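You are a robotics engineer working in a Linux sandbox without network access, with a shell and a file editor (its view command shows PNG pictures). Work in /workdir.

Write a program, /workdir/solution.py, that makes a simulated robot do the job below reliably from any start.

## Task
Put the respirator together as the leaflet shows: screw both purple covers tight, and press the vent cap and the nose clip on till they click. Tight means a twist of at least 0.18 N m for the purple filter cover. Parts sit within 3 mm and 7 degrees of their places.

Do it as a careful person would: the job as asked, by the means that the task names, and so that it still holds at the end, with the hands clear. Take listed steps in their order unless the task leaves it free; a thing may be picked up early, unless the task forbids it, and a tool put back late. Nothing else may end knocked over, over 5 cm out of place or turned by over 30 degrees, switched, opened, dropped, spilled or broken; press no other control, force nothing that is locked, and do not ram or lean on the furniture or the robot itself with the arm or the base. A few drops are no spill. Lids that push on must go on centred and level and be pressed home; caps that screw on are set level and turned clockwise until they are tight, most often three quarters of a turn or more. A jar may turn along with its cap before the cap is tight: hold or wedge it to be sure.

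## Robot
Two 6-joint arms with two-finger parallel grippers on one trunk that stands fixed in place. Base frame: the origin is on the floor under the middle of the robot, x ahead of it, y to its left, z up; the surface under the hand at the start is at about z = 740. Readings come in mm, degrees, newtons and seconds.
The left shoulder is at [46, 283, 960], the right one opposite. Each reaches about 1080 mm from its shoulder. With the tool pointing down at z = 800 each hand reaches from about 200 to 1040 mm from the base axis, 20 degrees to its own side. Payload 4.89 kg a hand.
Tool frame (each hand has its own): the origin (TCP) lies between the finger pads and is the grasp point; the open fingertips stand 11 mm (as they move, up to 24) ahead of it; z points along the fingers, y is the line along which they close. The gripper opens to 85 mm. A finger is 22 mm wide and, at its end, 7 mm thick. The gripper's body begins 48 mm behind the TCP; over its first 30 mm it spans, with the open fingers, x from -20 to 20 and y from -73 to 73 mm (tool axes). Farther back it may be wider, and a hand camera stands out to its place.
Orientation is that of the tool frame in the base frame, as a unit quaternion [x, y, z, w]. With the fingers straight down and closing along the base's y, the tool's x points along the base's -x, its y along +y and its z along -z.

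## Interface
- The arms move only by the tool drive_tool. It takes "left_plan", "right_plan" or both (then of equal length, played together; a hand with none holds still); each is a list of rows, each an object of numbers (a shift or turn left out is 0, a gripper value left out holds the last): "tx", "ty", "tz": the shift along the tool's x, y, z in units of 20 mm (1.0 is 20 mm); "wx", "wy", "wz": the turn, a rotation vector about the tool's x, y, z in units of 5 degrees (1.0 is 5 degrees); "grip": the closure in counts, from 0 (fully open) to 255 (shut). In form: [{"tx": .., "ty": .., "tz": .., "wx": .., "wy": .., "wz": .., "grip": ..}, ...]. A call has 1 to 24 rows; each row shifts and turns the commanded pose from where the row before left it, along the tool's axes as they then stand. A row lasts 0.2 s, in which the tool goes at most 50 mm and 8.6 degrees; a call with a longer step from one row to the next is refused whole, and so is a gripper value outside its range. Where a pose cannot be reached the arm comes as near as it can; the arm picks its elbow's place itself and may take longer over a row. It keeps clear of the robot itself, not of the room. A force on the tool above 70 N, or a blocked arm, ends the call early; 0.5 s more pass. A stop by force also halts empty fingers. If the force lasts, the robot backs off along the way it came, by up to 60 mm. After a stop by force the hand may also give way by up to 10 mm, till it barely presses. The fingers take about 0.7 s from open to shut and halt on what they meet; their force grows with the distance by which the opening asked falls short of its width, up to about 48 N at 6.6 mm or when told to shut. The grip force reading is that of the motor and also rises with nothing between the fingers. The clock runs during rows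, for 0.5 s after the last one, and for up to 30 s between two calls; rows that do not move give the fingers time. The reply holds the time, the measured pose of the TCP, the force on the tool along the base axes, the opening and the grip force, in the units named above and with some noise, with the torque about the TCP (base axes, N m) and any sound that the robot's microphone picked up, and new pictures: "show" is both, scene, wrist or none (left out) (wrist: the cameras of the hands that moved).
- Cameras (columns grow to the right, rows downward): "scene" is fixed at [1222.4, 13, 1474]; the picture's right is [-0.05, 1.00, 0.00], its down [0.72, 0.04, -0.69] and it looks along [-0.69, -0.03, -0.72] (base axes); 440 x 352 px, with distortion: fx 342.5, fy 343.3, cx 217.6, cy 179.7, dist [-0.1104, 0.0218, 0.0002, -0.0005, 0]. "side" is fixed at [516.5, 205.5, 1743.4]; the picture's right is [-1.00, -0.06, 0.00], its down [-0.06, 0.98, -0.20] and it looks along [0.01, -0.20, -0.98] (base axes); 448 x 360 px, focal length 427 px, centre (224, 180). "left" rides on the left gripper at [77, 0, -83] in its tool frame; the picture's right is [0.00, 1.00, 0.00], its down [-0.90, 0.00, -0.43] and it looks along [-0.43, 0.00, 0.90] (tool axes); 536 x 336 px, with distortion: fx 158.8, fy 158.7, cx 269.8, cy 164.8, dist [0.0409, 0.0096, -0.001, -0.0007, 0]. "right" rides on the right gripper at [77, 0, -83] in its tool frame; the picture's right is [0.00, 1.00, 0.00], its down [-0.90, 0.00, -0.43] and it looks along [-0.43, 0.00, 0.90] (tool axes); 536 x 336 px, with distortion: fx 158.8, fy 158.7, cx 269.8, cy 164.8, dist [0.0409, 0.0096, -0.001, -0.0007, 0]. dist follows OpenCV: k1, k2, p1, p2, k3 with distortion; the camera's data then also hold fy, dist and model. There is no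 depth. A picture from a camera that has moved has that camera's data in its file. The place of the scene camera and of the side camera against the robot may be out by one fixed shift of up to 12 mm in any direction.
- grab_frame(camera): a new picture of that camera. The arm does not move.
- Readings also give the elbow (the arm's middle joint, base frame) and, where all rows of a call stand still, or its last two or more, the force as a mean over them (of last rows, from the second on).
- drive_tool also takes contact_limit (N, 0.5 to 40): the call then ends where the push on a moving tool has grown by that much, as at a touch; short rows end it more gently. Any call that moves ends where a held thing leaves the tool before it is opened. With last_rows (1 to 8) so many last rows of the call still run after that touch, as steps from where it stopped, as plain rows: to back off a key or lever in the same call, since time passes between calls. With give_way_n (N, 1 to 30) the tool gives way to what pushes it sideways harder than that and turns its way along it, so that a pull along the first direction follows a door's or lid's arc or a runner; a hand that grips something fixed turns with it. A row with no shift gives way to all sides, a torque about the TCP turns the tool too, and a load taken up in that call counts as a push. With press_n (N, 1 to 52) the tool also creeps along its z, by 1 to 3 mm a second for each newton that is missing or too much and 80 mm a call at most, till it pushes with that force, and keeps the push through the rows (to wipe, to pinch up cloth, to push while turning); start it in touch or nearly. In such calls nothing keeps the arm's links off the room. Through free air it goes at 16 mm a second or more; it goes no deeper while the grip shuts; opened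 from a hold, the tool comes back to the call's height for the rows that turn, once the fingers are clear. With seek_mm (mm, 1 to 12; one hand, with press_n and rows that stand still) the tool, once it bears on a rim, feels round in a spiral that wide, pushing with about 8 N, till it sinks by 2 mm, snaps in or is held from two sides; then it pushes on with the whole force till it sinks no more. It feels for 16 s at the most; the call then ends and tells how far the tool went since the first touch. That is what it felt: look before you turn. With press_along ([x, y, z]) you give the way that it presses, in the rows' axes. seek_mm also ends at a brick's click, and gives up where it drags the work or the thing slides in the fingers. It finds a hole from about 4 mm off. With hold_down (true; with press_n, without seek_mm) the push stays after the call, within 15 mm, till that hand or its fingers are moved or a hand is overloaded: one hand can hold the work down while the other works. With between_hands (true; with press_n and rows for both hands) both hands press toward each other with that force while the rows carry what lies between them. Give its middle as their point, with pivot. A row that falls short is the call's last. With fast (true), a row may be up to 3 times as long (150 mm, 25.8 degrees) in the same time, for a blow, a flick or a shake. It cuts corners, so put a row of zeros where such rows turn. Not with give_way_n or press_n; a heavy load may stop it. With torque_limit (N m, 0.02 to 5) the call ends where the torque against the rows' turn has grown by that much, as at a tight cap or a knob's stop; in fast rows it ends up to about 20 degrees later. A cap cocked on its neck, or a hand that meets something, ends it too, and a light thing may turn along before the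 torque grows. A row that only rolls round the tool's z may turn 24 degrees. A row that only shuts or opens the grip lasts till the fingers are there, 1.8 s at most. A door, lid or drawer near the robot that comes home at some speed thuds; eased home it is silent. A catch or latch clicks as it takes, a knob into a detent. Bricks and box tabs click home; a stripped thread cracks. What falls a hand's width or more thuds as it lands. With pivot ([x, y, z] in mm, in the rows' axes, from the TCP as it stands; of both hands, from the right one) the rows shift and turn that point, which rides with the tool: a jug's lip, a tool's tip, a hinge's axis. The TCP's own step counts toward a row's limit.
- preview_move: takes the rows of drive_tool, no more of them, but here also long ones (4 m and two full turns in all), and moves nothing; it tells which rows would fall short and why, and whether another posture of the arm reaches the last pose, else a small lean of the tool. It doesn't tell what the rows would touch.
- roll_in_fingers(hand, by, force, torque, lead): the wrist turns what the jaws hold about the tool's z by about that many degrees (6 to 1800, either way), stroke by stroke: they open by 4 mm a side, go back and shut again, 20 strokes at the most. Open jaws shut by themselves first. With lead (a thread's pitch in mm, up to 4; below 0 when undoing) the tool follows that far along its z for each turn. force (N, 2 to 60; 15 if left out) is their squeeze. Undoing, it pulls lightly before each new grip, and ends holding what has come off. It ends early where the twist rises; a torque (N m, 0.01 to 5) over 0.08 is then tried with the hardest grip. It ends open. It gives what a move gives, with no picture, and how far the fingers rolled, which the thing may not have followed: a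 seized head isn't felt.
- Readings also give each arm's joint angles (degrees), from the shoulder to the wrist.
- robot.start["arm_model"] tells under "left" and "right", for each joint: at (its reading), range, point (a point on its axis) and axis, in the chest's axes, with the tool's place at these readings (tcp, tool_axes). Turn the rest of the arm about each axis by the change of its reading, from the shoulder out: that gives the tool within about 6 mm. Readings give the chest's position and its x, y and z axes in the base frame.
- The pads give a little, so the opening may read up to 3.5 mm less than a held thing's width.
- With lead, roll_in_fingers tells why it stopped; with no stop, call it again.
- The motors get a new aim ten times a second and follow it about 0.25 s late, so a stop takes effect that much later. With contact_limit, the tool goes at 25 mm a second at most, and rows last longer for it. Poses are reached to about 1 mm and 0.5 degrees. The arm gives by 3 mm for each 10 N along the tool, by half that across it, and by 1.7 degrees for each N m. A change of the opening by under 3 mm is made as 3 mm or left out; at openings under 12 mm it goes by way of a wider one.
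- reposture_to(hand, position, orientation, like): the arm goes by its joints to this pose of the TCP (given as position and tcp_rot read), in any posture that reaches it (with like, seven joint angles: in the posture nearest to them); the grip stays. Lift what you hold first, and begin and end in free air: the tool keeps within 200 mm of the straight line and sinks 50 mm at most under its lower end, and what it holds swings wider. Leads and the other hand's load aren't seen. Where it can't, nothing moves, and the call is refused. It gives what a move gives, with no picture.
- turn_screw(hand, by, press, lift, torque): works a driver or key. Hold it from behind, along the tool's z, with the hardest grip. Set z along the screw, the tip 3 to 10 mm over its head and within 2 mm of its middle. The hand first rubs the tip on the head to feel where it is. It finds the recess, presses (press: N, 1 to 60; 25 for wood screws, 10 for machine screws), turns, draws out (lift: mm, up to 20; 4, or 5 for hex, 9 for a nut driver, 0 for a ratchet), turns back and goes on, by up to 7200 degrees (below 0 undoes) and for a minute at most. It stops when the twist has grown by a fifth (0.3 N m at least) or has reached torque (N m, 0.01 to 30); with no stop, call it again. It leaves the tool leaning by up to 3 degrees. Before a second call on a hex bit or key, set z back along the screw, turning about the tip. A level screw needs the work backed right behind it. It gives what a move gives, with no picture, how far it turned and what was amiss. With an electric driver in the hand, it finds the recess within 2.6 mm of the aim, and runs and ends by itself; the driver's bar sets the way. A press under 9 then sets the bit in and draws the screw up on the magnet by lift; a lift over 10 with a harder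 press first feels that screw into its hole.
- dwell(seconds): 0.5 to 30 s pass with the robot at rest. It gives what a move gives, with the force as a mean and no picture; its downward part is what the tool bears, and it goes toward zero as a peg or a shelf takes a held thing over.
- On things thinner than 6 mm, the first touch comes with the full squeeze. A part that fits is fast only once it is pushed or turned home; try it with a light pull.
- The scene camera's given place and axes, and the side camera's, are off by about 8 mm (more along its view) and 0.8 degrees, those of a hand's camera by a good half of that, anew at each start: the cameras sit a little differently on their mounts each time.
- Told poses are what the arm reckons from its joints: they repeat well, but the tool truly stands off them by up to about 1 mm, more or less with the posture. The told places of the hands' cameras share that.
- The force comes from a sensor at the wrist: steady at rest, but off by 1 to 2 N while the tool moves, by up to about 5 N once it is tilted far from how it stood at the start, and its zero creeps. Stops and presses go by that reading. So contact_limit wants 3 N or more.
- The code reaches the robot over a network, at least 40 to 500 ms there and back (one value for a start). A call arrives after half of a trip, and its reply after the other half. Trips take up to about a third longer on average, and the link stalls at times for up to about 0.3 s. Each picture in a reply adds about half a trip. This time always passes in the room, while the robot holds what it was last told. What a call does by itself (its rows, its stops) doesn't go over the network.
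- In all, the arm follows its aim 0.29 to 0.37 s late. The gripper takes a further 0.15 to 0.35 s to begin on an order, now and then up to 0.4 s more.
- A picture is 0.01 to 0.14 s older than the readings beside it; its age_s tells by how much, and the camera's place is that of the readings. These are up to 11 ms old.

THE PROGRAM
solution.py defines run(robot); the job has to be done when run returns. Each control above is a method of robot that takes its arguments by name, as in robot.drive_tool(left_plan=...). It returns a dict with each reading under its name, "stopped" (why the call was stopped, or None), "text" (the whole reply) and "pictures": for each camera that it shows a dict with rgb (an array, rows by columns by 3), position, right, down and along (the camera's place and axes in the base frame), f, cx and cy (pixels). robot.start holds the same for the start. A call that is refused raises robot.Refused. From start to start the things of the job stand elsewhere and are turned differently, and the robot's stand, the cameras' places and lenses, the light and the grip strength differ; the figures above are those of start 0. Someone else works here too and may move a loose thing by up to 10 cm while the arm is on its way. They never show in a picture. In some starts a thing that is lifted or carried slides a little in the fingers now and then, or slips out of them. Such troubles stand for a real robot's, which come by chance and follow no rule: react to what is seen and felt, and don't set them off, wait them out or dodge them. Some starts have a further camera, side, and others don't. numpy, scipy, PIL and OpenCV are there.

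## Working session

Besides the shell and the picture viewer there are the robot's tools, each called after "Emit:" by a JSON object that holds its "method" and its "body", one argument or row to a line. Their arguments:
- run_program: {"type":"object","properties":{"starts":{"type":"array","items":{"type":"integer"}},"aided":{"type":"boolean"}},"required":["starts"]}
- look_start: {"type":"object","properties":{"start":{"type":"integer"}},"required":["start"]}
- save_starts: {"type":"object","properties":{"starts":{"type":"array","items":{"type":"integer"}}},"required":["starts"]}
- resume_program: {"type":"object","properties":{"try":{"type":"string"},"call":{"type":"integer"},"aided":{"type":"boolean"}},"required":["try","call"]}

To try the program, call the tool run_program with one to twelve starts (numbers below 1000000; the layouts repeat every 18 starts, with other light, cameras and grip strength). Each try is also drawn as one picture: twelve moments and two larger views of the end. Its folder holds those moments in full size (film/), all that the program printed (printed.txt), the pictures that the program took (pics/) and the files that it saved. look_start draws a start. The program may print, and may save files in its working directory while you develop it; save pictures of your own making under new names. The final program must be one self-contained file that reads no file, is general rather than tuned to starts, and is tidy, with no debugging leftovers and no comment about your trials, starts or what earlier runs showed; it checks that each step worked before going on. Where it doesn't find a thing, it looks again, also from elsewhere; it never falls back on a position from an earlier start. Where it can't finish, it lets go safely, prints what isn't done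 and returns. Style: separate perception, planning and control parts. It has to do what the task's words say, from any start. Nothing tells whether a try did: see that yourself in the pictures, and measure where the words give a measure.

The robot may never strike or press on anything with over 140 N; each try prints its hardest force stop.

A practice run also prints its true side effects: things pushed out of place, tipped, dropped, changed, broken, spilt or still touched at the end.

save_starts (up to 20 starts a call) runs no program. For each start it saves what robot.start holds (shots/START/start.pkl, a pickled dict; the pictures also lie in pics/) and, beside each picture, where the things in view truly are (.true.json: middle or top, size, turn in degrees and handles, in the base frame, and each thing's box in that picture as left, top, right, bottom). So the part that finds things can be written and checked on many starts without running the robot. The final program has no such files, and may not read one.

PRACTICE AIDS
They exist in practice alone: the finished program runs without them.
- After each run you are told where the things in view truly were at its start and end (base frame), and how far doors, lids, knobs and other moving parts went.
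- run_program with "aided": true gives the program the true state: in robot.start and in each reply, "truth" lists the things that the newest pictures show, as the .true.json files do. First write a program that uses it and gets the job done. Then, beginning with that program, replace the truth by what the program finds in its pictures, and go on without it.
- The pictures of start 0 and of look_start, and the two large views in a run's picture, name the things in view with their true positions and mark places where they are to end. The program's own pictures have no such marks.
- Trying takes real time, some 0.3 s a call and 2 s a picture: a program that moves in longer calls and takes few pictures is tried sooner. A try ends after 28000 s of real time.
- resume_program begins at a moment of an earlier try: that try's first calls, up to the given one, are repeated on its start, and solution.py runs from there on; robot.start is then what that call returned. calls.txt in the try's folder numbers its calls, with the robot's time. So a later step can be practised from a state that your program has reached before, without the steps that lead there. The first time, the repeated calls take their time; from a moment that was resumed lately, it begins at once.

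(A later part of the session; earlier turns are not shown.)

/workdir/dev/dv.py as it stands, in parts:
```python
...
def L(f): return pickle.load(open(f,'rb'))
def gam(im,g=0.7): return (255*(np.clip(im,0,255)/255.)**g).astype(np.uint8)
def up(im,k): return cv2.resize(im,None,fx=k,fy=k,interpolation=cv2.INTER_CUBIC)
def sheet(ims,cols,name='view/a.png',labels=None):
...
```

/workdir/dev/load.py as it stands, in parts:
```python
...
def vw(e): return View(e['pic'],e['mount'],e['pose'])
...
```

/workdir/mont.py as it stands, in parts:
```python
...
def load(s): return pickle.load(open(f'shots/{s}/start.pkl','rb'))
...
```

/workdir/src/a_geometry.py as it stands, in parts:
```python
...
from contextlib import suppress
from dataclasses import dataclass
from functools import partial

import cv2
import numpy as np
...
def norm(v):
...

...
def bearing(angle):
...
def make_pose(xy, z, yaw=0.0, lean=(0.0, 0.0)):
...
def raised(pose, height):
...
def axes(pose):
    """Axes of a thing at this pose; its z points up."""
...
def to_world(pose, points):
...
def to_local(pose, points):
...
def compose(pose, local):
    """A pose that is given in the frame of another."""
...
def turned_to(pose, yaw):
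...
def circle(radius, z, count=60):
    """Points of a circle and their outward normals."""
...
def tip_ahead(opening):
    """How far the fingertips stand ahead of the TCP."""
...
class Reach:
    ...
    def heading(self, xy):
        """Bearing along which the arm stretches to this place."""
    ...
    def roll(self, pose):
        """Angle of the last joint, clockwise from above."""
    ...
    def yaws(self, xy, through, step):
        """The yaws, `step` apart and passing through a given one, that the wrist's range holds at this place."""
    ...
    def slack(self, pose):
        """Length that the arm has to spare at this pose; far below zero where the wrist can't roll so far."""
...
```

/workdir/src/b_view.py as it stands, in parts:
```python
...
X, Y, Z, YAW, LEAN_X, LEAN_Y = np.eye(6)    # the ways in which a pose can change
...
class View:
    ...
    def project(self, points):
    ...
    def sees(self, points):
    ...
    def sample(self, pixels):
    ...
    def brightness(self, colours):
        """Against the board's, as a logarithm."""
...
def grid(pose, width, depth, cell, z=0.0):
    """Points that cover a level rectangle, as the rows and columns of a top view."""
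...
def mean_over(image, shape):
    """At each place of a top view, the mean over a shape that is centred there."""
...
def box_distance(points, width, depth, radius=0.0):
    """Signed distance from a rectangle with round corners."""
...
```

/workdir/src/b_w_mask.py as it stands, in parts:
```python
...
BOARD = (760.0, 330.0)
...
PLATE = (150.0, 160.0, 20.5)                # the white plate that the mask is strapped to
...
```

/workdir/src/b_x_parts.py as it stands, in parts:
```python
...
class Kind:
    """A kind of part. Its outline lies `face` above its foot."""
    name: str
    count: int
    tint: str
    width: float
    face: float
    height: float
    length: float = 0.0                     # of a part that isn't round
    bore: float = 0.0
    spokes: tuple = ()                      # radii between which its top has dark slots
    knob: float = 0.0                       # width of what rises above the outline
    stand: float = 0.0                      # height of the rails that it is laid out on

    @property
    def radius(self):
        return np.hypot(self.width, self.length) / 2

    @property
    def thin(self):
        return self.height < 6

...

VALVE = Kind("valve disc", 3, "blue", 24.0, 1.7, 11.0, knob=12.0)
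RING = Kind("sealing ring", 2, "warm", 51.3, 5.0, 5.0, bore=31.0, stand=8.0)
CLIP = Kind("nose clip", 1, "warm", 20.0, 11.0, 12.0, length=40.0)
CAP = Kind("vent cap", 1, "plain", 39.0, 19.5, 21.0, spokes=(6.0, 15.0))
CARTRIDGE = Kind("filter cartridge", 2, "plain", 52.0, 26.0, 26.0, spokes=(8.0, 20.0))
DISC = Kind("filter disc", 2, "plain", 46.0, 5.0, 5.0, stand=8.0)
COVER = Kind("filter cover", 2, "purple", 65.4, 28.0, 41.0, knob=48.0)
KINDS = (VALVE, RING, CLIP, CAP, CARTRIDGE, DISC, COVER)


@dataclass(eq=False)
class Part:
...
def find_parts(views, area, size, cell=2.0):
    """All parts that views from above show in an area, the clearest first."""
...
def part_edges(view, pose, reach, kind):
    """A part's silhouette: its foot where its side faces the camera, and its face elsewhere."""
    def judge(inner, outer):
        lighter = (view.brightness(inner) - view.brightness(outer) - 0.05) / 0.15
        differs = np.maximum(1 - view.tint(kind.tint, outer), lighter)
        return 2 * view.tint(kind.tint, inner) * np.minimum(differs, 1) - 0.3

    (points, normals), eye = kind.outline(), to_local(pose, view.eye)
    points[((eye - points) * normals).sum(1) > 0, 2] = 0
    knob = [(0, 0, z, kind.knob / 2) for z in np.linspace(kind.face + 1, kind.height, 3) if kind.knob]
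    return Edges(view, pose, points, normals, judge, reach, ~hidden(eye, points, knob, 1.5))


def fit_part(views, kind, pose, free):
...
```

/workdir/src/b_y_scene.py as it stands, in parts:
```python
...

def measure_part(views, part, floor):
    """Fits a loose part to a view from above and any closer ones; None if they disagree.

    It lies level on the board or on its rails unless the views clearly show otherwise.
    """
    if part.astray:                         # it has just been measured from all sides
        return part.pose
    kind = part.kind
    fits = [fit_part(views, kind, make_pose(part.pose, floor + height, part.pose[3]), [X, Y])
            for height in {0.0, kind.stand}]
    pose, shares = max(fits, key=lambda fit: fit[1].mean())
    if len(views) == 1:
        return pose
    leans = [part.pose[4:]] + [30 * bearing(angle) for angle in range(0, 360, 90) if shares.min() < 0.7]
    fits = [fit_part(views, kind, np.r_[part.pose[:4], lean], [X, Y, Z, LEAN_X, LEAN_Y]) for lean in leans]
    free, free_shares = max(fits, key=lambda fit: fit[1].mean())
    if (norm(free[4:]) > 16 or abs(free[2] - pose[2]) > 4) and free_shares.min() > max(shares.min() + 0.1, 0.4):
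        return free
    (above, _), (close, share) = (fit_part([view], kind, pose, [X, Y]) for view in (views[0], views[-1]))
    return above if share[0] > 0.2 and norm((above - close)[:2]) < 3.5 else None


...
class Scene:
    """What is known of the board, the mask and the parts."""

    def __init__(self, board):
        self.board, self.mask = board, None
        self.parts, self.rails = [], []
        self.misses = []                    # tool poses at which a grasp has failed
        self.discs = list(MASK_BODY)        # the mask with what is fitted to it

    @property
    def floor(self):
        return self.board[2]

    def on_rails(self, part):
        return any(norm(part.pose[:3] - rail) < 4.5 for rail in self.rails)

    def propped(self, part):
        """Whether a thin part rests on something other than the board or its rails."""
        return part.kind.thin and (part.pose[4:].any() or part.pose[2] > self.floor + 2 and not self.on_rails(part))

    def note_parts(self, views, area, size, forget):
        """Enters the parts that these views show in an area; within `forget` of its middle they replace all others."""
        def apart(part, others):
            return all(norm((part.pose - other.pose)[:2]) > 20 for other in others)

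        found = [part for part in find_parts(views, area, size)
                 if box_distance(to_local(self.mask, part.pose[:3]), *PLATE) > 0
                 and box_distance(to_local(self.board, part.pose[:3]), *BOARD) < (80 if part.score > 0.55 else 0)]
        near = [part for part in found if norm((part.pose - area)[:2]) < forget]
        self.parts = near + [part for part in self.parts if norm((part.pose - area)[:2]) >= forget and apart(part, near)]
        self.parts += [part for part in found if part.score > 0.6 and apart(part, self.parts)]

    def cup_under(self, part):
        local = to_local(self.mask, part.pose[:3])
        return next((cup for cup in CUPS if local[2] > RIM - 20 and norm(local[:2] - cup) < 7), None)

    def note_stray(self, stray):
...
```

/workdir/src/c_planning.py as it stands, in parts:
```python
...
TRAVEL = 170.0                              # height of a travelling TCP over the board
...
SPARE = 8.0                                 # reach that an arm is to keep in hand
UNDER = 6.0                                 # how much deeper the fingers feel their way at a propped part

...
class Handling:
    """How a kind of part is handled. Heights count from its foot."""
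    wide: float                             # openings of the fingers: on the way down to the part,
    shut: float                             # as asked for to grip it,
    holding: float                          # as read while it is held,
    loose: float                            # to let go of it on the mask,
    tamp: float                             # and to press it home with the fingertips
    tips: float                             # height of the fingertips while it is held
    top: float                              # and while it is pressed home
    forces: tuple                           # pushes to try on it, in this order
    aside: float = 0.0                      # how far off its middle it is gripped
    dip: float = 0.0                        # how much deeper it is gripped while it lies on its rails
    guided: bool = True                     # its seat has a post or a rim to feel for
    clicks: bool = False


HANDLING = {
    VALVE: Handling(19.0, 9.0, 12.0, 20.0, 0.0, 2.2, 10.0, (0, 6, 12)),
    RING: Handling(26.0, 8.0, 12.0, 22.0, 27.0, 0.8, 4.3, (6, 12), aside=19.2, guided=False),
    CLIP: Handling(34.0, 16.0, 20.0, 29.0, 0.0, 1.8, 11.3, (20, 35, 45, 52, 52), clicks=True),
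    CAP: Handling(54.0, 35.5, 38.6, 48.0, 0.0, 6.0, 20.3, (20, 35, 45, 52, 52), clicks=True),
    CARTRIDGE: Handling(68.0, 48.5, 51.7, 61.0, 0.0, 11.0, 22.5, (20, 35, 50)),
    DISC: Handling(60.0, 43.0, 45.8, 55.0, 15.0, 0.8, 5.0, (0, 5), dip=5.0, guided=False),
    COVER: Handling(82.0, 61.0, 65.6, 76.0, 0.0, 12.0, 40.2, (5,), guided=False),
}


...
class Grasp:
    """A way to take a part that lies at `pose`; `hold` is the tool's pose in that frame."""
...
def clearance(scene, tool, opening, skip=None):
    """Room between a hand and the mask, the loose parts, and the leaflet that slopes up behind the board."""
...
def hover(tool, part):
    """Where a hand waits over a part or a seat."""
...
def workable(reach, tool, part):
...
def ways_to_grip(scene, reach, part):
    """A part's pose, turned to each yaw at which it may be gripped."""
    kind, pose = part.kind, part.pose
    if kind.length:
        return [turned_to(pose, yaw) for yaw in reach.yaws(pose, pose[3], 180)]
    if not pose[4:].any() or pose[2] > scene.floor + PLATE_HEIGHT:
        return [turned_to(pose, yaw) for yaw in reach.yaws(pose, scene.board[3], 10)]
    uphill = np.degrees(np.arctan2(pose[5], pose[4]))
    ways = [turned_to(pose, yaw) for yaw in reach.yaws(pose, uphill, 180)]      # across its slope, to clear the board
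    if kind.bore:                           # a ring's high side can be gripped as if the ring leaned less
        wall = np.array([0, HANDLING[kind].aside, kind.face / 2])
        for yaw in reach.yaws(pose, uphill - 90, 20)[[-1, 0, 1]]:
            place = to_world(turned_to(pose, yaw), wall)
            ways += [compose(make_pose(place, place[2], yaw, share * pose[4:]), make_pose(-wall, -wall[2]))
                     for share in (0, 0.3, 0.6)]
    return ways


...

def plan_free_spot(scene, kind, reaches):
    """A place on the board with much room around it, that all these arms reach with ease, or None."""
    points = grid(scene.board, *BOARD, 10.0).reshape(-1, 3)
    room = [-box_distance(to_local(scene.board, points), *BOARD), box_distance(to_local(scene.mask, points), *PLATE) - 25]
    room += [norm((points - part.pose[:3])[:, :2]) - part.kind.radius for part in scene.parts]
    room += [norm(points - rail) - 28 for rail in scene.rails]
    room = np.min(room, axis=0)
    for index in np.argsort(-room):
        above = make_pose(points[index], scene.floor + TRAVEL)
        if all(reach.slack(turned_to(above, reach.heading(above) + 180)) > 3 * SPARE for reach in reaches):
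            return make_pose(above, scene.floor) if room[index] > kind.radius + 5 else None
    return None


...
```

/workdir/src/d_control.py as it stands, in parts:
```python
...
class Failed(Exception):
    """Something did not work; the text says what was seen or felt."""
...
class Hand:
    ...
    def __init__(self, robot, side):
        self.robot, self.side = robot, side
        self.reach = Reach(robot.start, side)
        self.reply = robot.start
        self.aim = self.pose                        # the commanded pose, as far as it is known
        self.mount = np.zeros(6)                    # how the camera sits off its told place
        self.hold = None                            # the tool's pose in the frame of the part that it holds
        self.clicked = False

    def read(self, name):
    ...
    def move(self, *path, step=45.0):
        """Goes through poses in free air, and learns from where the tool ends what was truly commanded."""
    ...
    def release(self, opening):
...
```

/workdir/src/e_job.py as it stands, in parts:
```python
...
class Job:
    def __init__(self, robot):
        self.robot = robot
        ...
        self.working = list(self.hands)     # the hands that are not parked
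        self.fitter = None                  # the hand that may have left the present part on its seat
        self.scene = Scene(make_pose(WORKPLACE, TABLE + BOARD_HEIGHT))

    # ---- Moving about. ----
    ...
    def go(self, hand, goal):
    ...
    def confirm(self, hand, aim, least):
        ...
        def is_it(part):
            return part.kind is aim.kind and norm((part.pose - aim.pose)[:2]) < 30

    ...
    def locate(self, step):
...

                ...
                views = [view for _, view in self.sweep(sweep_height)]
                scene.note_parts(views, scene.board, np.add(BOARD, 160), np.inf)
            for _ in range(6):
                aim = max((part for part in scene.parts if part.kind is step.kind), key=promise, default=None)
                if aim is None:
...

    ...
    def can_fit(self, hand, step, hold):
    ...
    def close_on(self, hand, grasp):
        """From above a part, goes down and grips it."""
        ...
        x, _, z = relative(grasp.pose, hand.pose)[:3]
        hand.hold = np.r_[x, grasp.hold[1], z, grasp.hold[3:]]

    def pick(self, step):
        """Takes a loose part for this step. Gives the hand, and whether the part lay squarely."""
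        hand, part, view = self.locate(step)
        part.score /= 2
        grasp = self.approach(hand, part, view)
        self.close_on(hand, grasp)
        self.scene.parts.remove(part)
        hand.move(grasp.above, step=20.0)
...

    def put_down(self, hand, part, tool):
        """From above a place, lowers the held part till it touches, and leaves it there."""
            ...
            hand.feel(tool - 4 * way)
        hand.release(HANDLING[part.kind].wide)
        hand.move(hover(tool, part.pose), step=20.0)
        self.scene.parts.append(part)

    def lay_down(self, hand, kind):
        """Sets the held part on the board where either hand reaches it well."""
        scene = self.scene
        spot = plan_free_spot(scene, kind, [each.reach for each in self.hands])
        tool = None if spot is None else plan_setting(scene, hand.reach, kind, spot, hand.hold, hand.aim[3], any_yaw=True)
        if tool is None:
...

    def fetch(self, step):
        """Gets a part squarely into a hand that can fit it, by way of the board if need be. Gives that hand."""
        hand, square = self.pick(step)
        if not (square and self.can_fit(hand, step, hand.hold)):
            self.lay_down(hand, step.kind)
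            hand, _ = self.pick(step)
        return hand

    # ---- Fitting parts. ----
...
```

View /workdir/view/a.png

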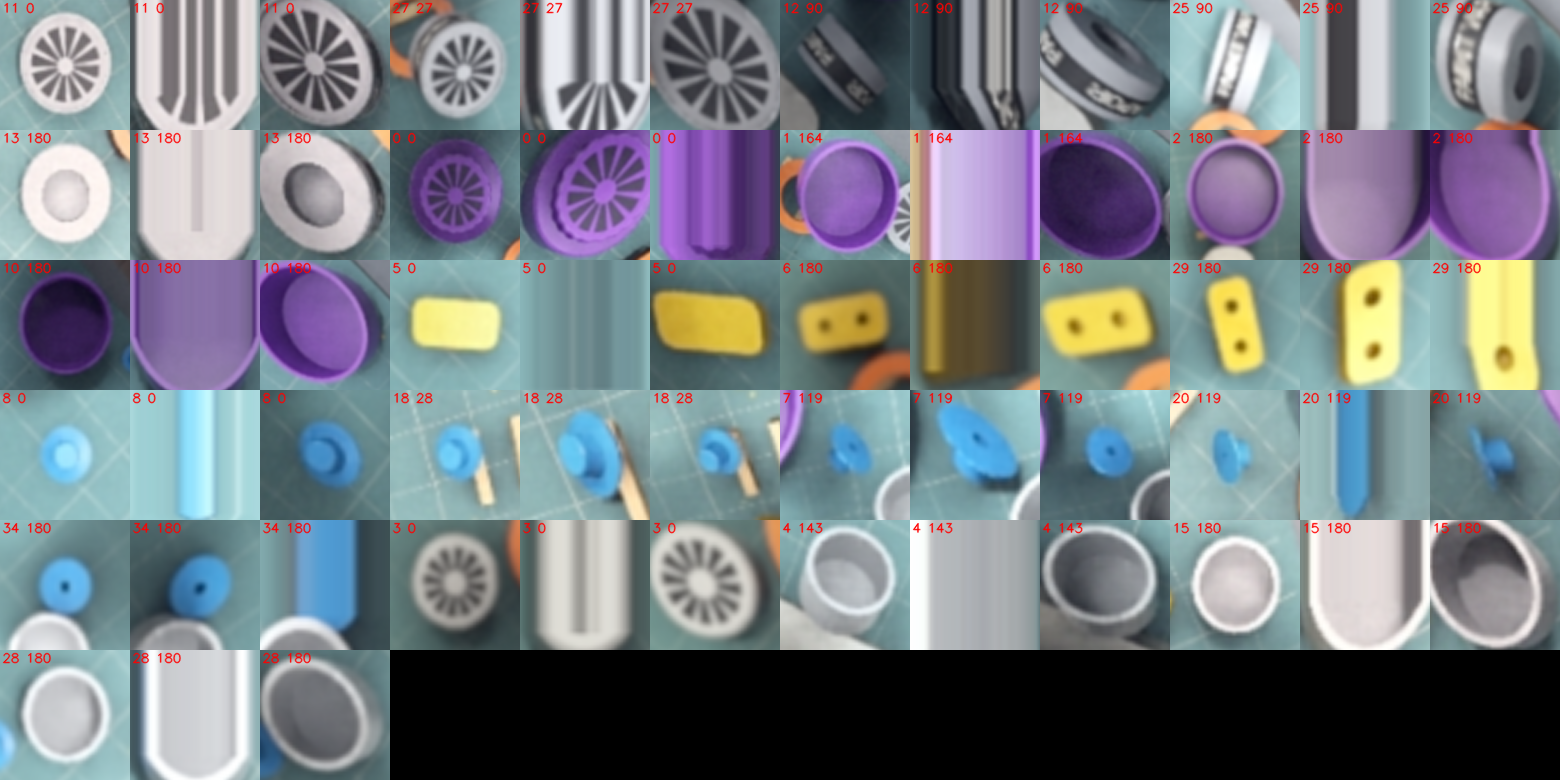

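```bash
cd /workdir && cat > dev/t_a.py <<'E'
exec(open('dev/load.py').read())
D=[d for f in sorted(glob.glob('runs/060_*/drops.pkl')) for d in L(f)]
D=[d for d in D if d['truth']['centre'][2]>700]
K={k.name:k for k in KINDS}
def spokes(v,pose,r,z):
    b=v.brightness(v.sample(v.project(to_world(pose,circle(r,z,72)[0][None]))))[0]
    F=abs(np.fft.rfft(b))/36
    return F[9:17]
def hole(v,pose,spot):
    m,a=(v.brightness(v.sample(v.project(to_world(pose,circle(r,0,12)[0]+spot)))) for r in (0.7,5.0))
    return m.mean()-np.median(a)
for i,d in sorted(enumerate(D),key=lambda x:(x[1]['kind'],x[1]['truth']['tilt'])):
    t=d['truth']; k=K[d['kind']]; v=vw(d['views'][0]); c=np.array(t['centre'])
    ps=[p for p in find_parts([v],make_pose(c,749),(120,120)) if norm(p.pose[:2]-c[:2])<20]
    pose=fit_part([v],k,make_pose(c,749,t['yaw']),[X,Y])
    s=''
    if k in (CAP,CARTRIDGE,COVER): s=spokes(v,pose[0],{CAP:12,CARTRIDGE:17,COVER:15}[k],k.height)
    if k is CLIP: s=[round(hole(v,pose[0],(x,0,12)),2) for x in (-9,9)]
    if k is VALVE: s=round(hole(v,make_pose(c,749),(0,0,11)),2)
    print(i,k.name[-9:],t['tilt'],[(p.kind.name[-9:],round(float(p.score),2)) for p in ps],pose[1],s)
E
python3 dev/t_a.py
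```

```text
11 cartridge 0 [('cartridge', 1.0)] [1.] [0.01 0.01 0.02 0.42 0.03 0.01 0.   0.01]
24 cartridge 0 [('cartridge', 0.99)] [1.] [0.   0.01 0.02 0.35 0.02 0.01 0.   0.01]
26 cartridge 0 [('cartridge', 0.93)] [1.] [0.   0.01 0.   0.33 0.03 0.01 0.   0.01]
38 cartridge 0 [('cartridge', 1.0)] [1.] [0.   0.01 0.02 0.35 0.01 0.01 0.   0.  ]
40 cartridge 0 [('cartridge', 0.95)] [0.95] [0.01 0.01 0.06 0.53 0.03 0.   0.01 0.01]
39 cartridge 17 [('cartridge', 0.96)] [0.8] [0.01 0.09 0.09 0.56 0.06 0.08 0.   0.01]
27 cartridge 27 [('cartridge', 0.85)] [0.45] [0.05 0.05 0.08 0.06 0.12 0.06 0.21 0.16]
12 cartridge 90 [] [0.27] [0.07 0.02 0.03 0.03 0.02 0.04 0.05 0.05]
25 cartridge 90 [('lter disc', 0.21)] [0.2] [0.08 0.04 0.11 0.03 0.07 0.01 0.01 0.01]
13 cartridge 180 [('cartridge', 0.65)] [0.98] [0. 0. 0. 0. 0. 0. 0. 0.]
0 ter cover 0 [('ter cover', 1.0)] [0.68] [0.   0.02 0.09 0.27 0.05 0.02 0.   0.  ]
22 ter cover 0 [('ter cover', 1.0)] [0.97] [0.01 0.02 0.09 0.2  0.06 0.01 0.   0.  ]
35 ter cover 0 [('ter cover', 1.0)] [0.87] [0.   0.01 0.07 0.21 0.06 0.01 0.   0.  ]
36 ter cover 12 [('ter cover', 1.0)] [0.92] [0.04 0.1  0.11 0.03 0.09 0.08 0.04 0.02]
37 ter cover 13 [('ter cover', 0.98)] [0.38] [0.09 0.14 0.05 0.13 0.05 0.12 0.09 0.06]
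9 ter cover 14 [('ter cover', 1.0)] [0.88] [0.06 0.12 0.06 0.1  0.03 0.08 0.08 0.05]
1 ter cover 164 [('ter cover', 0.75)] [0.4] [0. 0. 0. 0. 0. 0. 0. 0.]
2 ter cover 180 [('ter cover', 0.92)] [0.28] [0. 0. 0. 0. 0. 0. 0. 0.]
10 ter cover 180 [('ter cover', 0.93)] [0.28] [0.01 0.01 0.   0.   0.   0.   0.   0.01]
23 ter cover 180 [('ter cover', 0.92)] [0.35] [0. 0. 0. 0. 0. 0. 0. 0.]
5 nose clip 0 [('nose clip', 1.0)] [1.] [np.float32(-0.0), np.float32(0.0)]
16 nose clip 0 [('nose clip', 1.0)] [1.] [np.float32(0.01), np.float32(-0.03)]
6 nose clip 180 [('nose clip', 0.93)] [1.] [np.float32(-0.56), np.float32(-0.81)]
29 nose clip 180 [('nose clip', 1.0)] [1.] [np.float32(-0.95), np.float32(-0.86)]
42 nose clip 180 [('nose clip', 1.0)] [1.] [np.float32(-0.52), np.float32(-0.55)]
8 alve disc 0 [('alve disc', 1.0)] [1.] 0.08
17 alve disc 0 [('alve disc', 0.96)] [1.] 0.06
19 alve disc 0 [('alve disc', 1.0)] [1.] 0.08
21 alve disc 0 [('alve disc', 0.98)] [1.] 0.09
30 alve disc 0 [('alve disc', 1.0)] [1.] 0.06
32 alve disc 0 [('alve disc', 0.92)] [1.] 0.07
44 alve disc 0 [('alve disc', 1.0)] [1.] 0.1
18 alve disc 28 [('alve disc', 0.99)] [0.7] 0.11
7 alve disc 119 [('alve disc', 0.95)] [0.33] 0.15
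20 alve disc 119 [('alve disc', 0.84)] [0.3] 0.02
31 alve disc 119 [('alve disc', 0.92)] [0.35] 0.06
33 alve disc 119 [('alve disc', 0.92)] [0.3] 0.19
43 alve disc 119 [('alve disc', 0.87)] [0.33] 0.08
45 alve disc 119 [('alve disc', 0.96)] [0.4] 0.07
34 alve disc 180 [('alve disc', 0.96)] [0.85] -0.73
3 vent cap 0 [('vent cap', 0.91)] [1.] [0.   0.01 0.03 0.23 0.01 0.01 0.   0.  ]
14 vent cap 0 [('vent cap', 0.81)] [1.] [0.01 0.01 0.02 0.31 0.01 0.   0.01 0.02]
4 vent cap 143 [('vent cap', 0.63)] [0.53] [0.   0.01 0.   0.01 0.   0.   0.   0.  ]
15 vent cap 180 [('vent cap', 0.88)] [1.] [0.   0.01 0.   0.   0.   0.   0.   0.  ]
28 vent cap 180 [('vent cap', 1.0)] [0.98] [0. 0. 0. 0. 0. 0. 0. 0.]
41 vent cap 180 [('vent cap', 0.99)] [1.] [0.01 0.   0.   0.   0.   0.   0.   0.  ]
```

```bash
cd /workdir && python3 - <<'E'
def edit(p,*pairs):
    s=open(p).read()
    for a,b in pairs:
        assert s.count(a)==1,(p,a,s.count(a))
        s=s.replace(a,b)
    open(p,'w').write(s)
edit('src/a_geometry.py',("from dataclasses import dataclass\n","from dataclasses import dataclass, replace\n"))
edit('src/b_x_parts.py',
('"""A kind of part. Its outline lies `face` above its foot."""','"""A kind of part, lying a certain way up. Its outline runs from `base` up to `face` above its foot."""'),
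('''    knob: float = 0.0                       # width of what rises above the outline
    stand: float = 0.0                      # height of the rails that it is laid out on
''','''    holes: tuple = ()                       # where along it its underside has a hole
    knob: float = 0.0                       # width of what rises above the outline
    stand: float = 0.0                      # height of the rails that it is laid out on
    base: float = 0.0
    after: "Kind" = None                    # of a fallen part: what it is after a quarter turn toward upright
'''),
('''    @property
    def thin(self):
        return self.height < 6
''','''    @property
    def middle(self):
        return (self.base + self.face) / 2

    @property
    def thin(self):
        return self.height < 6

    @property
    def tipped(self):
        return self.base == self.face

    def on_its_side(self):
        """The same part lying with its top toward its x."""
        size = max(self.width, self.length)
        return replace(self, length=self.height, base=size / 2, face=size / 2, height=size, knob=0.0, after=self)

    def upside_down(self):
        return replace(self, base=self.height - self.face, face=self.height, knob=0.0, after=self.on_its_side())
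'''),
('11.0, knob=12.0)','11.0, holes=(0.0,), knob=12.0)'),
('12.0, length=40.0)','12.0, length=40.0, holes=(-9.0, 9.0))'),
('41.0, knob=48.0)','41.0, spokes=(9.0, 21.0), knob=48.0)'),
('''KINDS = (VALVE, RING, CLIP, CAP, CARTRIDGE, DISC, COVER)
''','''KINDS = (VALVE, RING, CLIP, CAP, CARTRIDGE, DISC, COVER)
FALLEN = [fallen for kind in KINDS if not kind.thin for fallen in (kind.on_its_side(), kind.upside_down())]
'''),
('''"""A part's silhouette: its foot where''','''"""A part's silhouette: its base where'''),
("sum(1) > 0, 2] = 0\n","sum(1) > 0, 2] = kind.base\n"),
('''def measure_part(views, part, floor):
''','''def match_tilt(view, kind, near, span, tilts):
    """Searches a view from above for a round part whose axis is tilted by one of these angles.

    Gives a score, the tilt, and a level pose whose x points to the part's top.
    """
    cell = kind.width / 20
    points = grid(make_pose(near, near[2]), 2 * span + 100, 2 * span + 100, cell, kind.width / 2)
    tint = view.tint(kind.tint, view.sample(view.project(points))) * view.sees(points)
    offsets = grid(np.zeros(6), 1.6 * kind.width, 1.6 * kind.width, cell)
    heights = np.linspace(0, kind.height, 30)
    radii = np.where(heights > kind.face, kind.knob, kind.width) / 2
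    best = (-np.inf, None, None)
    for tilt, yaw in product(tilts, range(0, 360, 12)):
        (cos, sin), local = bearing(tilt), to_local(make_pose((0, 0), 0, yaw), offsets)[..., None, :]
        along = (local[..., 0] - (heights - kind.middle) * sin) / (radii * cos + cell / 2)
        shape = np.any(np.hypot(along, local[..., 1] / radii) < 1, axis=-1).astype(np.uint8)
        score = mean_over(tint, shape) - mean_over(tint, cv2.dilate(shape, np.ones((5, 5))) - shape)
        score[norm(points[..., :2] - near[:2]) > span] = -np.inf
        if score.max() > best[0]:
            best = score.max(), tilt, make_pose(points.reshape(-1, 3)[score.argmax()], near[2], yaw)
    return best


def shows_underside(view, kind, pose):
    """Whether a part's upper face lacks the slots of its top, or has the holes of its underside."""
    def light(radius, x=0.0):
        return view.brightness(view.sample(view.project(to_world(pose, circle(radius, kind.height)[0][None] + x * X[:3]))))

    if kind.spokes:
        return norm(np.fft.rfft(light(0.6 * kind.spokes[1] + 3))[0, 8:17]) / 30 < 0.05
    return all(light(0.7, x).mean() - np.median(light(5.0, x)) < -0.25 for x in kind.holes)


def tell_way_up(view, part):
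    """The kind and the pose of a part that was found as upright, as a view from above shows them."""
    kind, over = part.kind, part.kind.upside_down()
    if kind.thin:
        return kind, part.pose
    (_, share), (pose, over_share) = (fit_part([view], each, part.pose, [X, Y]) for each in (kind, over))
    if not kind.length and max(share, over_share) < 0.6:
        _, tilt, lying = match_tilt(view, kind, part.pose, 15, (0, 20, 40, 60, 90))
        if tilt > 45:
            return kind.on_its_side(), lying
    return (over, pose) if shows_underside(view, over, pose) else (kind, part.pose)


def measure_part(views, part, floor):
'''),
('''    if part.astray:                         # it has just been measured from all sides
''','''    if part.astray or part.kind.tipped:     # these have just been measured in their own ways
'''))
edit('src/a_geometry.py',("from functools import partial\n","from functools import partial\nfrom itertools import product\n"))
edit('src/b_y_scene.py',)
edit('src/c_planning.py',
('''    tamp: float                             # and to press it home with the fingertips
    tips: float                             # height of the fingertips while it is held
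    top: float                              # and while it is pressed home
    forces: tuple                           # pushes to try on it, in this order
''','''    tamp: float                             # and to press it home with the fingertips
    tips: float                             # height of the fingertips while it is held
    top: float = 0.0                        # and while it is pressed home
    forces: tuple = ()                      # pushes to try on it, in this order
'''),
('''12.0, 40.2, (5,), guided=False),
''','''12.0, 40.2, (5,), guided=False),
    **{kind: Handling(*(kind.width + np.array([15, -4, 0, 10])), 0.0, max(kind.middle - 7, 1.8)) for kind in FALLEN},
'''),
('''        return [turned_to(pose, yaw) for yaw in reach.yaws(pose, pose[3], 180)]
    if not pose''','''        return [turned_to(pose, yaw) for yaw in reach.yaws(pose, pose[3], 360 if kind.tipped else 180)]
    if not pose'''),
('''UNDER = 6.0 ''','''BACK = 35.0                                 # how far the tool leans back as it takes a fallen part to roll it over
UNDER = 6.0 '''),
('''def plan_free_spot(scene, kind, reaches):
    """A place on the board with much room around it, that all these arms reach with ease, or None."""
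    points = grid(scene.board, *BOARD, 10.0).reshape(-1, 3)
''','''def free_spots(scene, kind, reaches, cell=10.0):
    """Places on the board that all these arms reach with ease, those with most room around them first."""
    points = grid(scene.board, *BOARD, cell).reshape(-1, 3)
'''),
('''    for index in np.argsort(-room):
        above = make_pose(points[index], scene.floor + TRAVEL)
        if all(reach.slack(turned_to(above, reach.heading(above) + 180)) > 3 * SPARE for reach in reaches):
            return make_pose(above, scene.floor) if room[index] > kind.radius + 5 else None
    return None
''','''    for index in np.argsort(-room)[:np.sum(room > kind.radius + 5)]:
        above = make_pose(points[index], scene.floor + TRAVEL)
        if all(reach.slack(turned_to(above, reach.heading(above) + 180)) > 3 * SPARE for reach in reaches):
            yield make_pose(above, scene.floor)


def plan_roll(kind, spot):
    """A leaning grasp on a fallen part, and the tool's pose that sets it down a quarter turn nearer to upright."""
    hold = make_pose((-2, 0), max(kind.middle - 4, 1.5 + 11 * np.sin(np.radians(BACK))), 0, (-BACK, 0))
    hold[:3] += axes(hold)[:, 2] * tip_ahead(kind.width)
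    rolled = compose(spot, make_pose((0, 0), kind.after.middle, 0, (90, 0)))
    return Grasp(kind, spot, hold), compose(rolled, raised(hold, -kind.middle))


def plan_rolling_spot(scene, reach, kind, hold):
    """A pose on the board at which a held part can be set down and rolled upright, or None."""
    for spot in free_spots(scene, kind, [reach], 25.0):
        for yaw in sorted(reach.yaws(spot, scene.board[3], 30), key=lambda yaw: abs(reach.roll(turned_to(spot, yaw))))[:9]:
            pose = turned_to(spot, yaw)
            grasp, rolled = plan_roll(kind, pose)
            if all(workable(reach, tool, pose) and clearance(scene, tool, HANDLING[kind].wide) > 15
                   for tool in (compose(pose, hold), grasp.tool, rolled)):
                return pose
    return None
'''))
edit('src/d_control.py',
('''        self.hold = None                            # the tool's pose in the frame of the part that it holds
''','''        self.hold = None                            # the tool's pose in the frame of the part that it holds,
        self.held = None                            # and that part's kind
'''))
edit('src/e_job.py',
("return part.kind is aim.kind and norm","return part.kind.name == aim.kind.name and norm"),
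("aim = max((part for part in scene.parts if part.kind is step.kind), key=promise, default=None)",
 "aim = max((part for part in scene.parts if part.kind.name == step.kind.name), key=promise, default=None)"),
('''                scene.note_parts(views, scene.board, np.add(BOARD, 160), np.inf)
''','''                scene.note_parts(views, scene.board, np.add(BOARD, 160), np.inf)
                scene.note_tipped(views, step.kind)
'''),
("        hand.hold = np.r_[x, grasp.hold[1], z, grasp.hold[3:]]\n","        hand.hold, hand.held = np.r_[x, grasp.hold[1], z, grasp.hold[3:]], kind\n"),
('''        part.score /= 2
''','''        part.score /= 2
        if not part.astray:
            part.kind, part.pose = tell_way_up(view, part)
'''),
("        hand.release(HANDLING[part.kind].wide)\n","        hand.release(HANDLING[hand.held].wide)\n"),
('''    def lay_down(self, hand, kind):
        """Sets the held part on the board where either hand reaches it well."""
        scene = self.scene
        spot = plan_free_spot(scene, kind, [each.reach for each in self.hands])
''','''    def lay_down(self, hand):
        """Sets the held part on the board where either hand reaches it well."""
        scene, kind = self.scene, hand.held
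        spot = next(free_spots(scene, kind, [each.reach for each in self.hands]), None)
'''),
('''    def fetch(self, step):
        """Gets a part squarely into a hand that can fit it, by way of the board if need be. Gives that hand."""
        hand, square = self.pick(step)
        if not (square and self.can_fit(hand, step, hand.hold)):
            self.lay_down(hand, step.kind)
            hand, _ = self.pick(step)
        return hand
''','''    def roll_upright(self, hand):
        """Sets a fallen part down in a clear place and rolls it onto its foot, a quarter turn at a time."""
        kind = hand.held
        spot = plan_rolling_spot(self.scene, hand.reach, kind, hand.hold)
        if spot is None:
            raise Failed(f"there is no room to turn the {kind.name} over")
        tool = compose(spot, hand.hold)
        self.go(hand, hover(tool, spot))
        self.put_down(hand, Part(kind, spot), tool)
        while kind.after:
            grasp, tool = plan_roll(kind, spot)
            hand.move(grasp.above)
            self.close_on(hand, grasp)
            self.scene.parts.pop()
            hand.move(grasp.above, hover(tool, spot), step=20.0)
            kind = kind.after
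            self.put_down(hand, Part(kind, spot), tool)

    def pick_upright(self, step):
        for _ in range(4):
            hand, square = self.pick(step)
            if hand.held is step.kind:
                return hand, square
            self.roll_upright(hand)
        raise Failed(f"the {step.kind.name} does not stay upright")

    def fetch(self, step):
        """Gets a part squarely into a hand that can fit it, by way of the board if need be. Gives that hand."""
        hand, square = self.pick_upright(step)
        if not (square and self.can_fit(hand, step, hand.hold)):
            self.lay_down(hand)
            hand, _ = self.pick_upright(step)
        return hand
'''),
('''            self.fitter = None
            self.lay_down(hand, step.kind)
''','''            self.fitter = None
            self.lay_down(hand)
'''),
("                    self.lay_down(hand, step.kind)\n","                    self.lay_down(hand)\n"))
edit('src/b_y_scene.py',
('''    def cup_under(self, part):
''','''    def note_tipped(self, views, kind):
        """If no round part of a kind is known, enters one that these views of the board show lying on its side."""
        if kind.thin or kind.length or any(part.kind is kind for part in self.parts):
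            return
        for view in views:
            score, _, pose = match_tilt(view, kind, make_pose(view.eye, self.floor), 170, [90])
            if score > 0.65 and box_distance(to_local(self.mask, pose[:3]), *PLATE) > 10:
                score -= norm((pose[:3] - view.eye)[:2]) / 1000
                self.parts.append(Part(kind.on_its_side(), pose, score, astray=True))

    def cup_under(self, part):
'''))
E
cat > dev/t_a.py <<'E'
exec(open('dev/load.py').read())
import time
D=[d for f in sorted(glob.glob('runs/060_*/drops.pkl')) for d in L(f)]
D=[d for d in D if d['truth']['centre'][2]>700]
K={k.name:k for k in KINDS}; ims=[];lab=[]
for i,d in sorted(enumerate(D),key=lambda x:(x[1]['kind'],x[1]['truth']['tilt'])):
    t=d['truth']; k=K[d['kind']]; v=vw(d['views'][0]); c=np.array(t['centre'])
    ps=[p for p in find_parts([v],make_pose(c,749),(120,120)) if norm(p.pose[:2]-c[:2])<20 and p.kind is k]
    t0=time.time()
    if ps: kk,pose=tell_way_up(v,ps[0]); s='side' if kk.tipped else 'over' if kk.after else 'up'
    else: sc,_,pose=match_tilt(v,k,make_pose(v.eye,749),170,[90]); s=f'search {sc:.2f}'
    print(i,k.name[-9:],t['tilt'],s,(pose[:2]-c[:2]),round(time.time()-t0,1),'' if k.length else [round(float(match_tilt(v,k,make_pose(c,749),15,[a])[0]),2) for a in (0,20,40,60,90)])
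    if 60<t['tilt']<130:
        cc=v.project(c); n=160; half=max(k.width*.55,18); g=cc+(np.dstack(np.meshgrid(np.arange(n),np.arange(n)))-n/2)*2*half/n
        im=np.ascontiguousarray(gam(v.sample(g),.8)); f=lambda p:tuple(((v.project(to_world(pose,p))-cc)*n/2/half+n/2).round().astype(int).tolist())
        cv2.line(im,f([0,-k.width/2,k.width/2]),f([0,k.width/2,k.width/2]),(255,0,0)); cv2.line(im,f([0,0,k.width/2]),f([k.width/2,0,k.width/2]),(255,255,0)); ims.append(im); lab.append(i)
sheet(ims,8,labels=lab)
E
python3 dev/t_a.py
```

```text
Traceback (most recent call last):
  File "<stdin>", line 8, in <module>
  File "<stdin>", line 4, in edit
AssertionError: ('src/b_x_parts.py', 'def measure_part(views, part, floor):\n', 0)
Traceback (most recent call last):
  File "/workdir/dev/t_a.py", line 10, in <module>
    if ps: kk,pose=tell_way_up(v,ps[0]); s='side' if kk.tipped else 'over' if kk.after else 'up'
                   ^^^^^^^^^^^
NameError: name 'tell_way_up' is not defined
```

View /workdir/view/a.png

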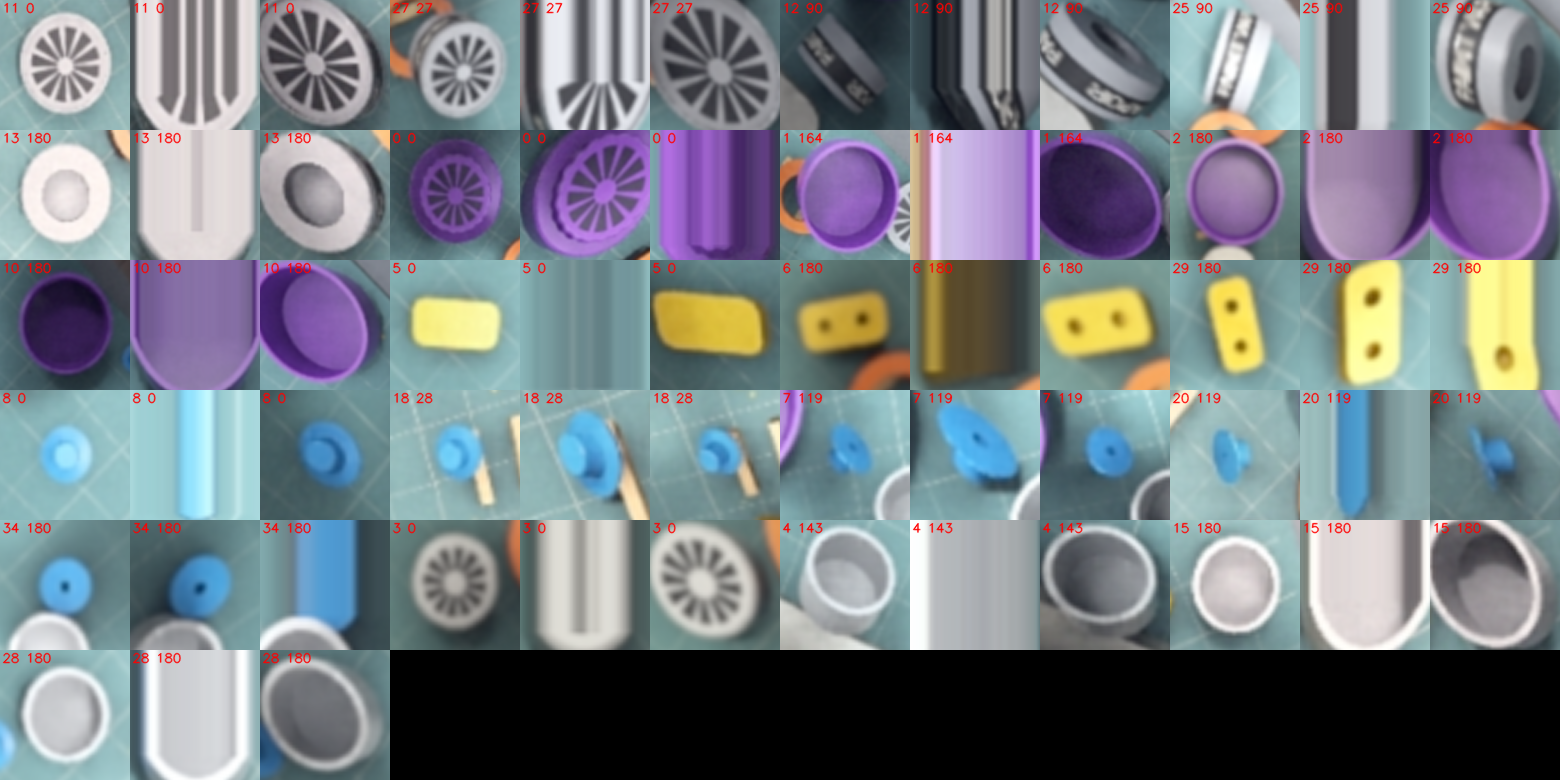

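```bash
cd /workdir && ls -t /tmp/bash_jobs.$UID/ | head -3; d=$(ls -td /tmp/bash_jobs.$UID/* | sed -n 2p); ls -la $d; grep -n "^def \|^class " src/b_x_parts.py src/b_y_scene.py; diff -r keep/src_057 src
```

```text
0d6f5cbafb77
total 152
drwxr-xr-x  11 agent agent  4096 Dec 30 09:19 .
drwxr-xr-x  22 root  root   4096 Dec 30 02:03 ..
drwxr-xr-x   2 agent agent  4096 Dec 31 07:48 __pycache__
-rwxr-xr-x   1 agent agent   415 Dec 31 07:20 build.sh
drwxr-xr-x   3 agent agent  4096 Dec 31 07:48 dev
drwxr-xr-x  12 agent agent  4096 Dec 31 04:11 keep
-rw-r--r--   1 agent agent  1059 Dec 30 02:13 mont.py
drwxr-xr-x   2 agent agent  4096 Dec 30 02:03 pics
drwxr-xr-x 241 agent agent 12288 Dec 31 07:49 runs
-rw-r--r--   1 agent agent   473 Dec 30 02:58 sheet.py
drwxr-xr-x  80 agent agent  4096 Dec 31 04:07 shots
-rw-r--r--   1 agent agent 69758 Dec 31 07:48 solution.py
drwxr-xr-x   2 agent agent  4096 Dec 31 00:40 src
drwxr-xr-x   3 agent agent  4096 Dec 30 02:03 start0
-rw-r--r--   1 agent agent  2645 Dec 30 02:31 t.py
-rw-r--r--   1 agent agent  1111 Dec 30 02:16 tru.py
-rw-r--r--   1 agent agent   815 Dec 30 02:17 tru2.py
-rw-r--r--   1 agent agent   434 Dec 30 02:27 tru3.py
drwxr-xr-x   2 agent agent  4096 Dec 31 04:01 view
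src/b_x_parts.py:6:class Kind:
src/b_x_parts.py:51:class Part:
src/b_x_parts.py:58:def match_part(view, kind, points, yaws):
src/b_x_parts.py:81:def find_parts(views, area, size, cell=2.0):
src/b_x_parts.py:105:def shows_part(view, kind, pose):
src/b_x_parts.py:114:def part_edges(view, pose, reach, kind):
src/b_x_parts.py:127:def fit_part(views, kind, pose, free):
src/b_y_scene.py:3:def fit_stray(views, kind, pose):
src/b_y_scene.py:11:def find_strays(views, kind, mask, cell=3.0):
src/b_y_scene.py:34:def measure_part(views, part, floor):
src/b_y_scene.py:56:def seat_offset(view, kind, place):
src/b_y_scene.py:66:class Scene:
diff -r keep/src_057/a_geometry.py src/a_geometry.py
8c8
< from dataclasses import dataclass
---
> from dataclasses import dataclass, replace
```

```bash
cd /workdir; ls; wc -l src/*; diff -r src keep/src_057; cat build.sh; md5sum solution.py keep/solution_057.py
```

```text
__pycache__
build.sh
dev
keep
mont.py
pics
runs
sheet.py
shots
solution.py
src
start0
t.py
tru.py
tru2.py
tru3.py
view
  162 src/a_geometry.py
  152 src/b_view.py
  104 src/b_w_mask.py
  128 src/b_x_parts.py
  123 src/b_y_scene.py
  216 src/c_planning.py
  175 src/d_control.py
  418 src/e_job.py
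 1478 total
diff -r src/a_geometry.py keep/src_057/a_geometry.py
8c8
< from dataclasses import dataclass, replace
---
> from dataclasses import dataclass
#!/bin/sh
# ./build.sh final            -> deliverable
# ./build.sh [x_a x_b ...]    -> development build that loads dev/trace.py and the named experiments from other files
cd /workdir; cat src/*.py > solution.py
if [ "$1" != final ]; then
  for f in trace "$@"; do echo "exec(compile(open('/workdir/dev/$f.py').read(), '$f', 'exec'))" >> solution.py; done
fi
python3 -m py_compile solution.py && wc -l solution.py
e8c7855d08e892acff2375e46c9d89a9  solution.py
72822e626cd07b5123719cbdba6935dd  keep/solution_057.py
```

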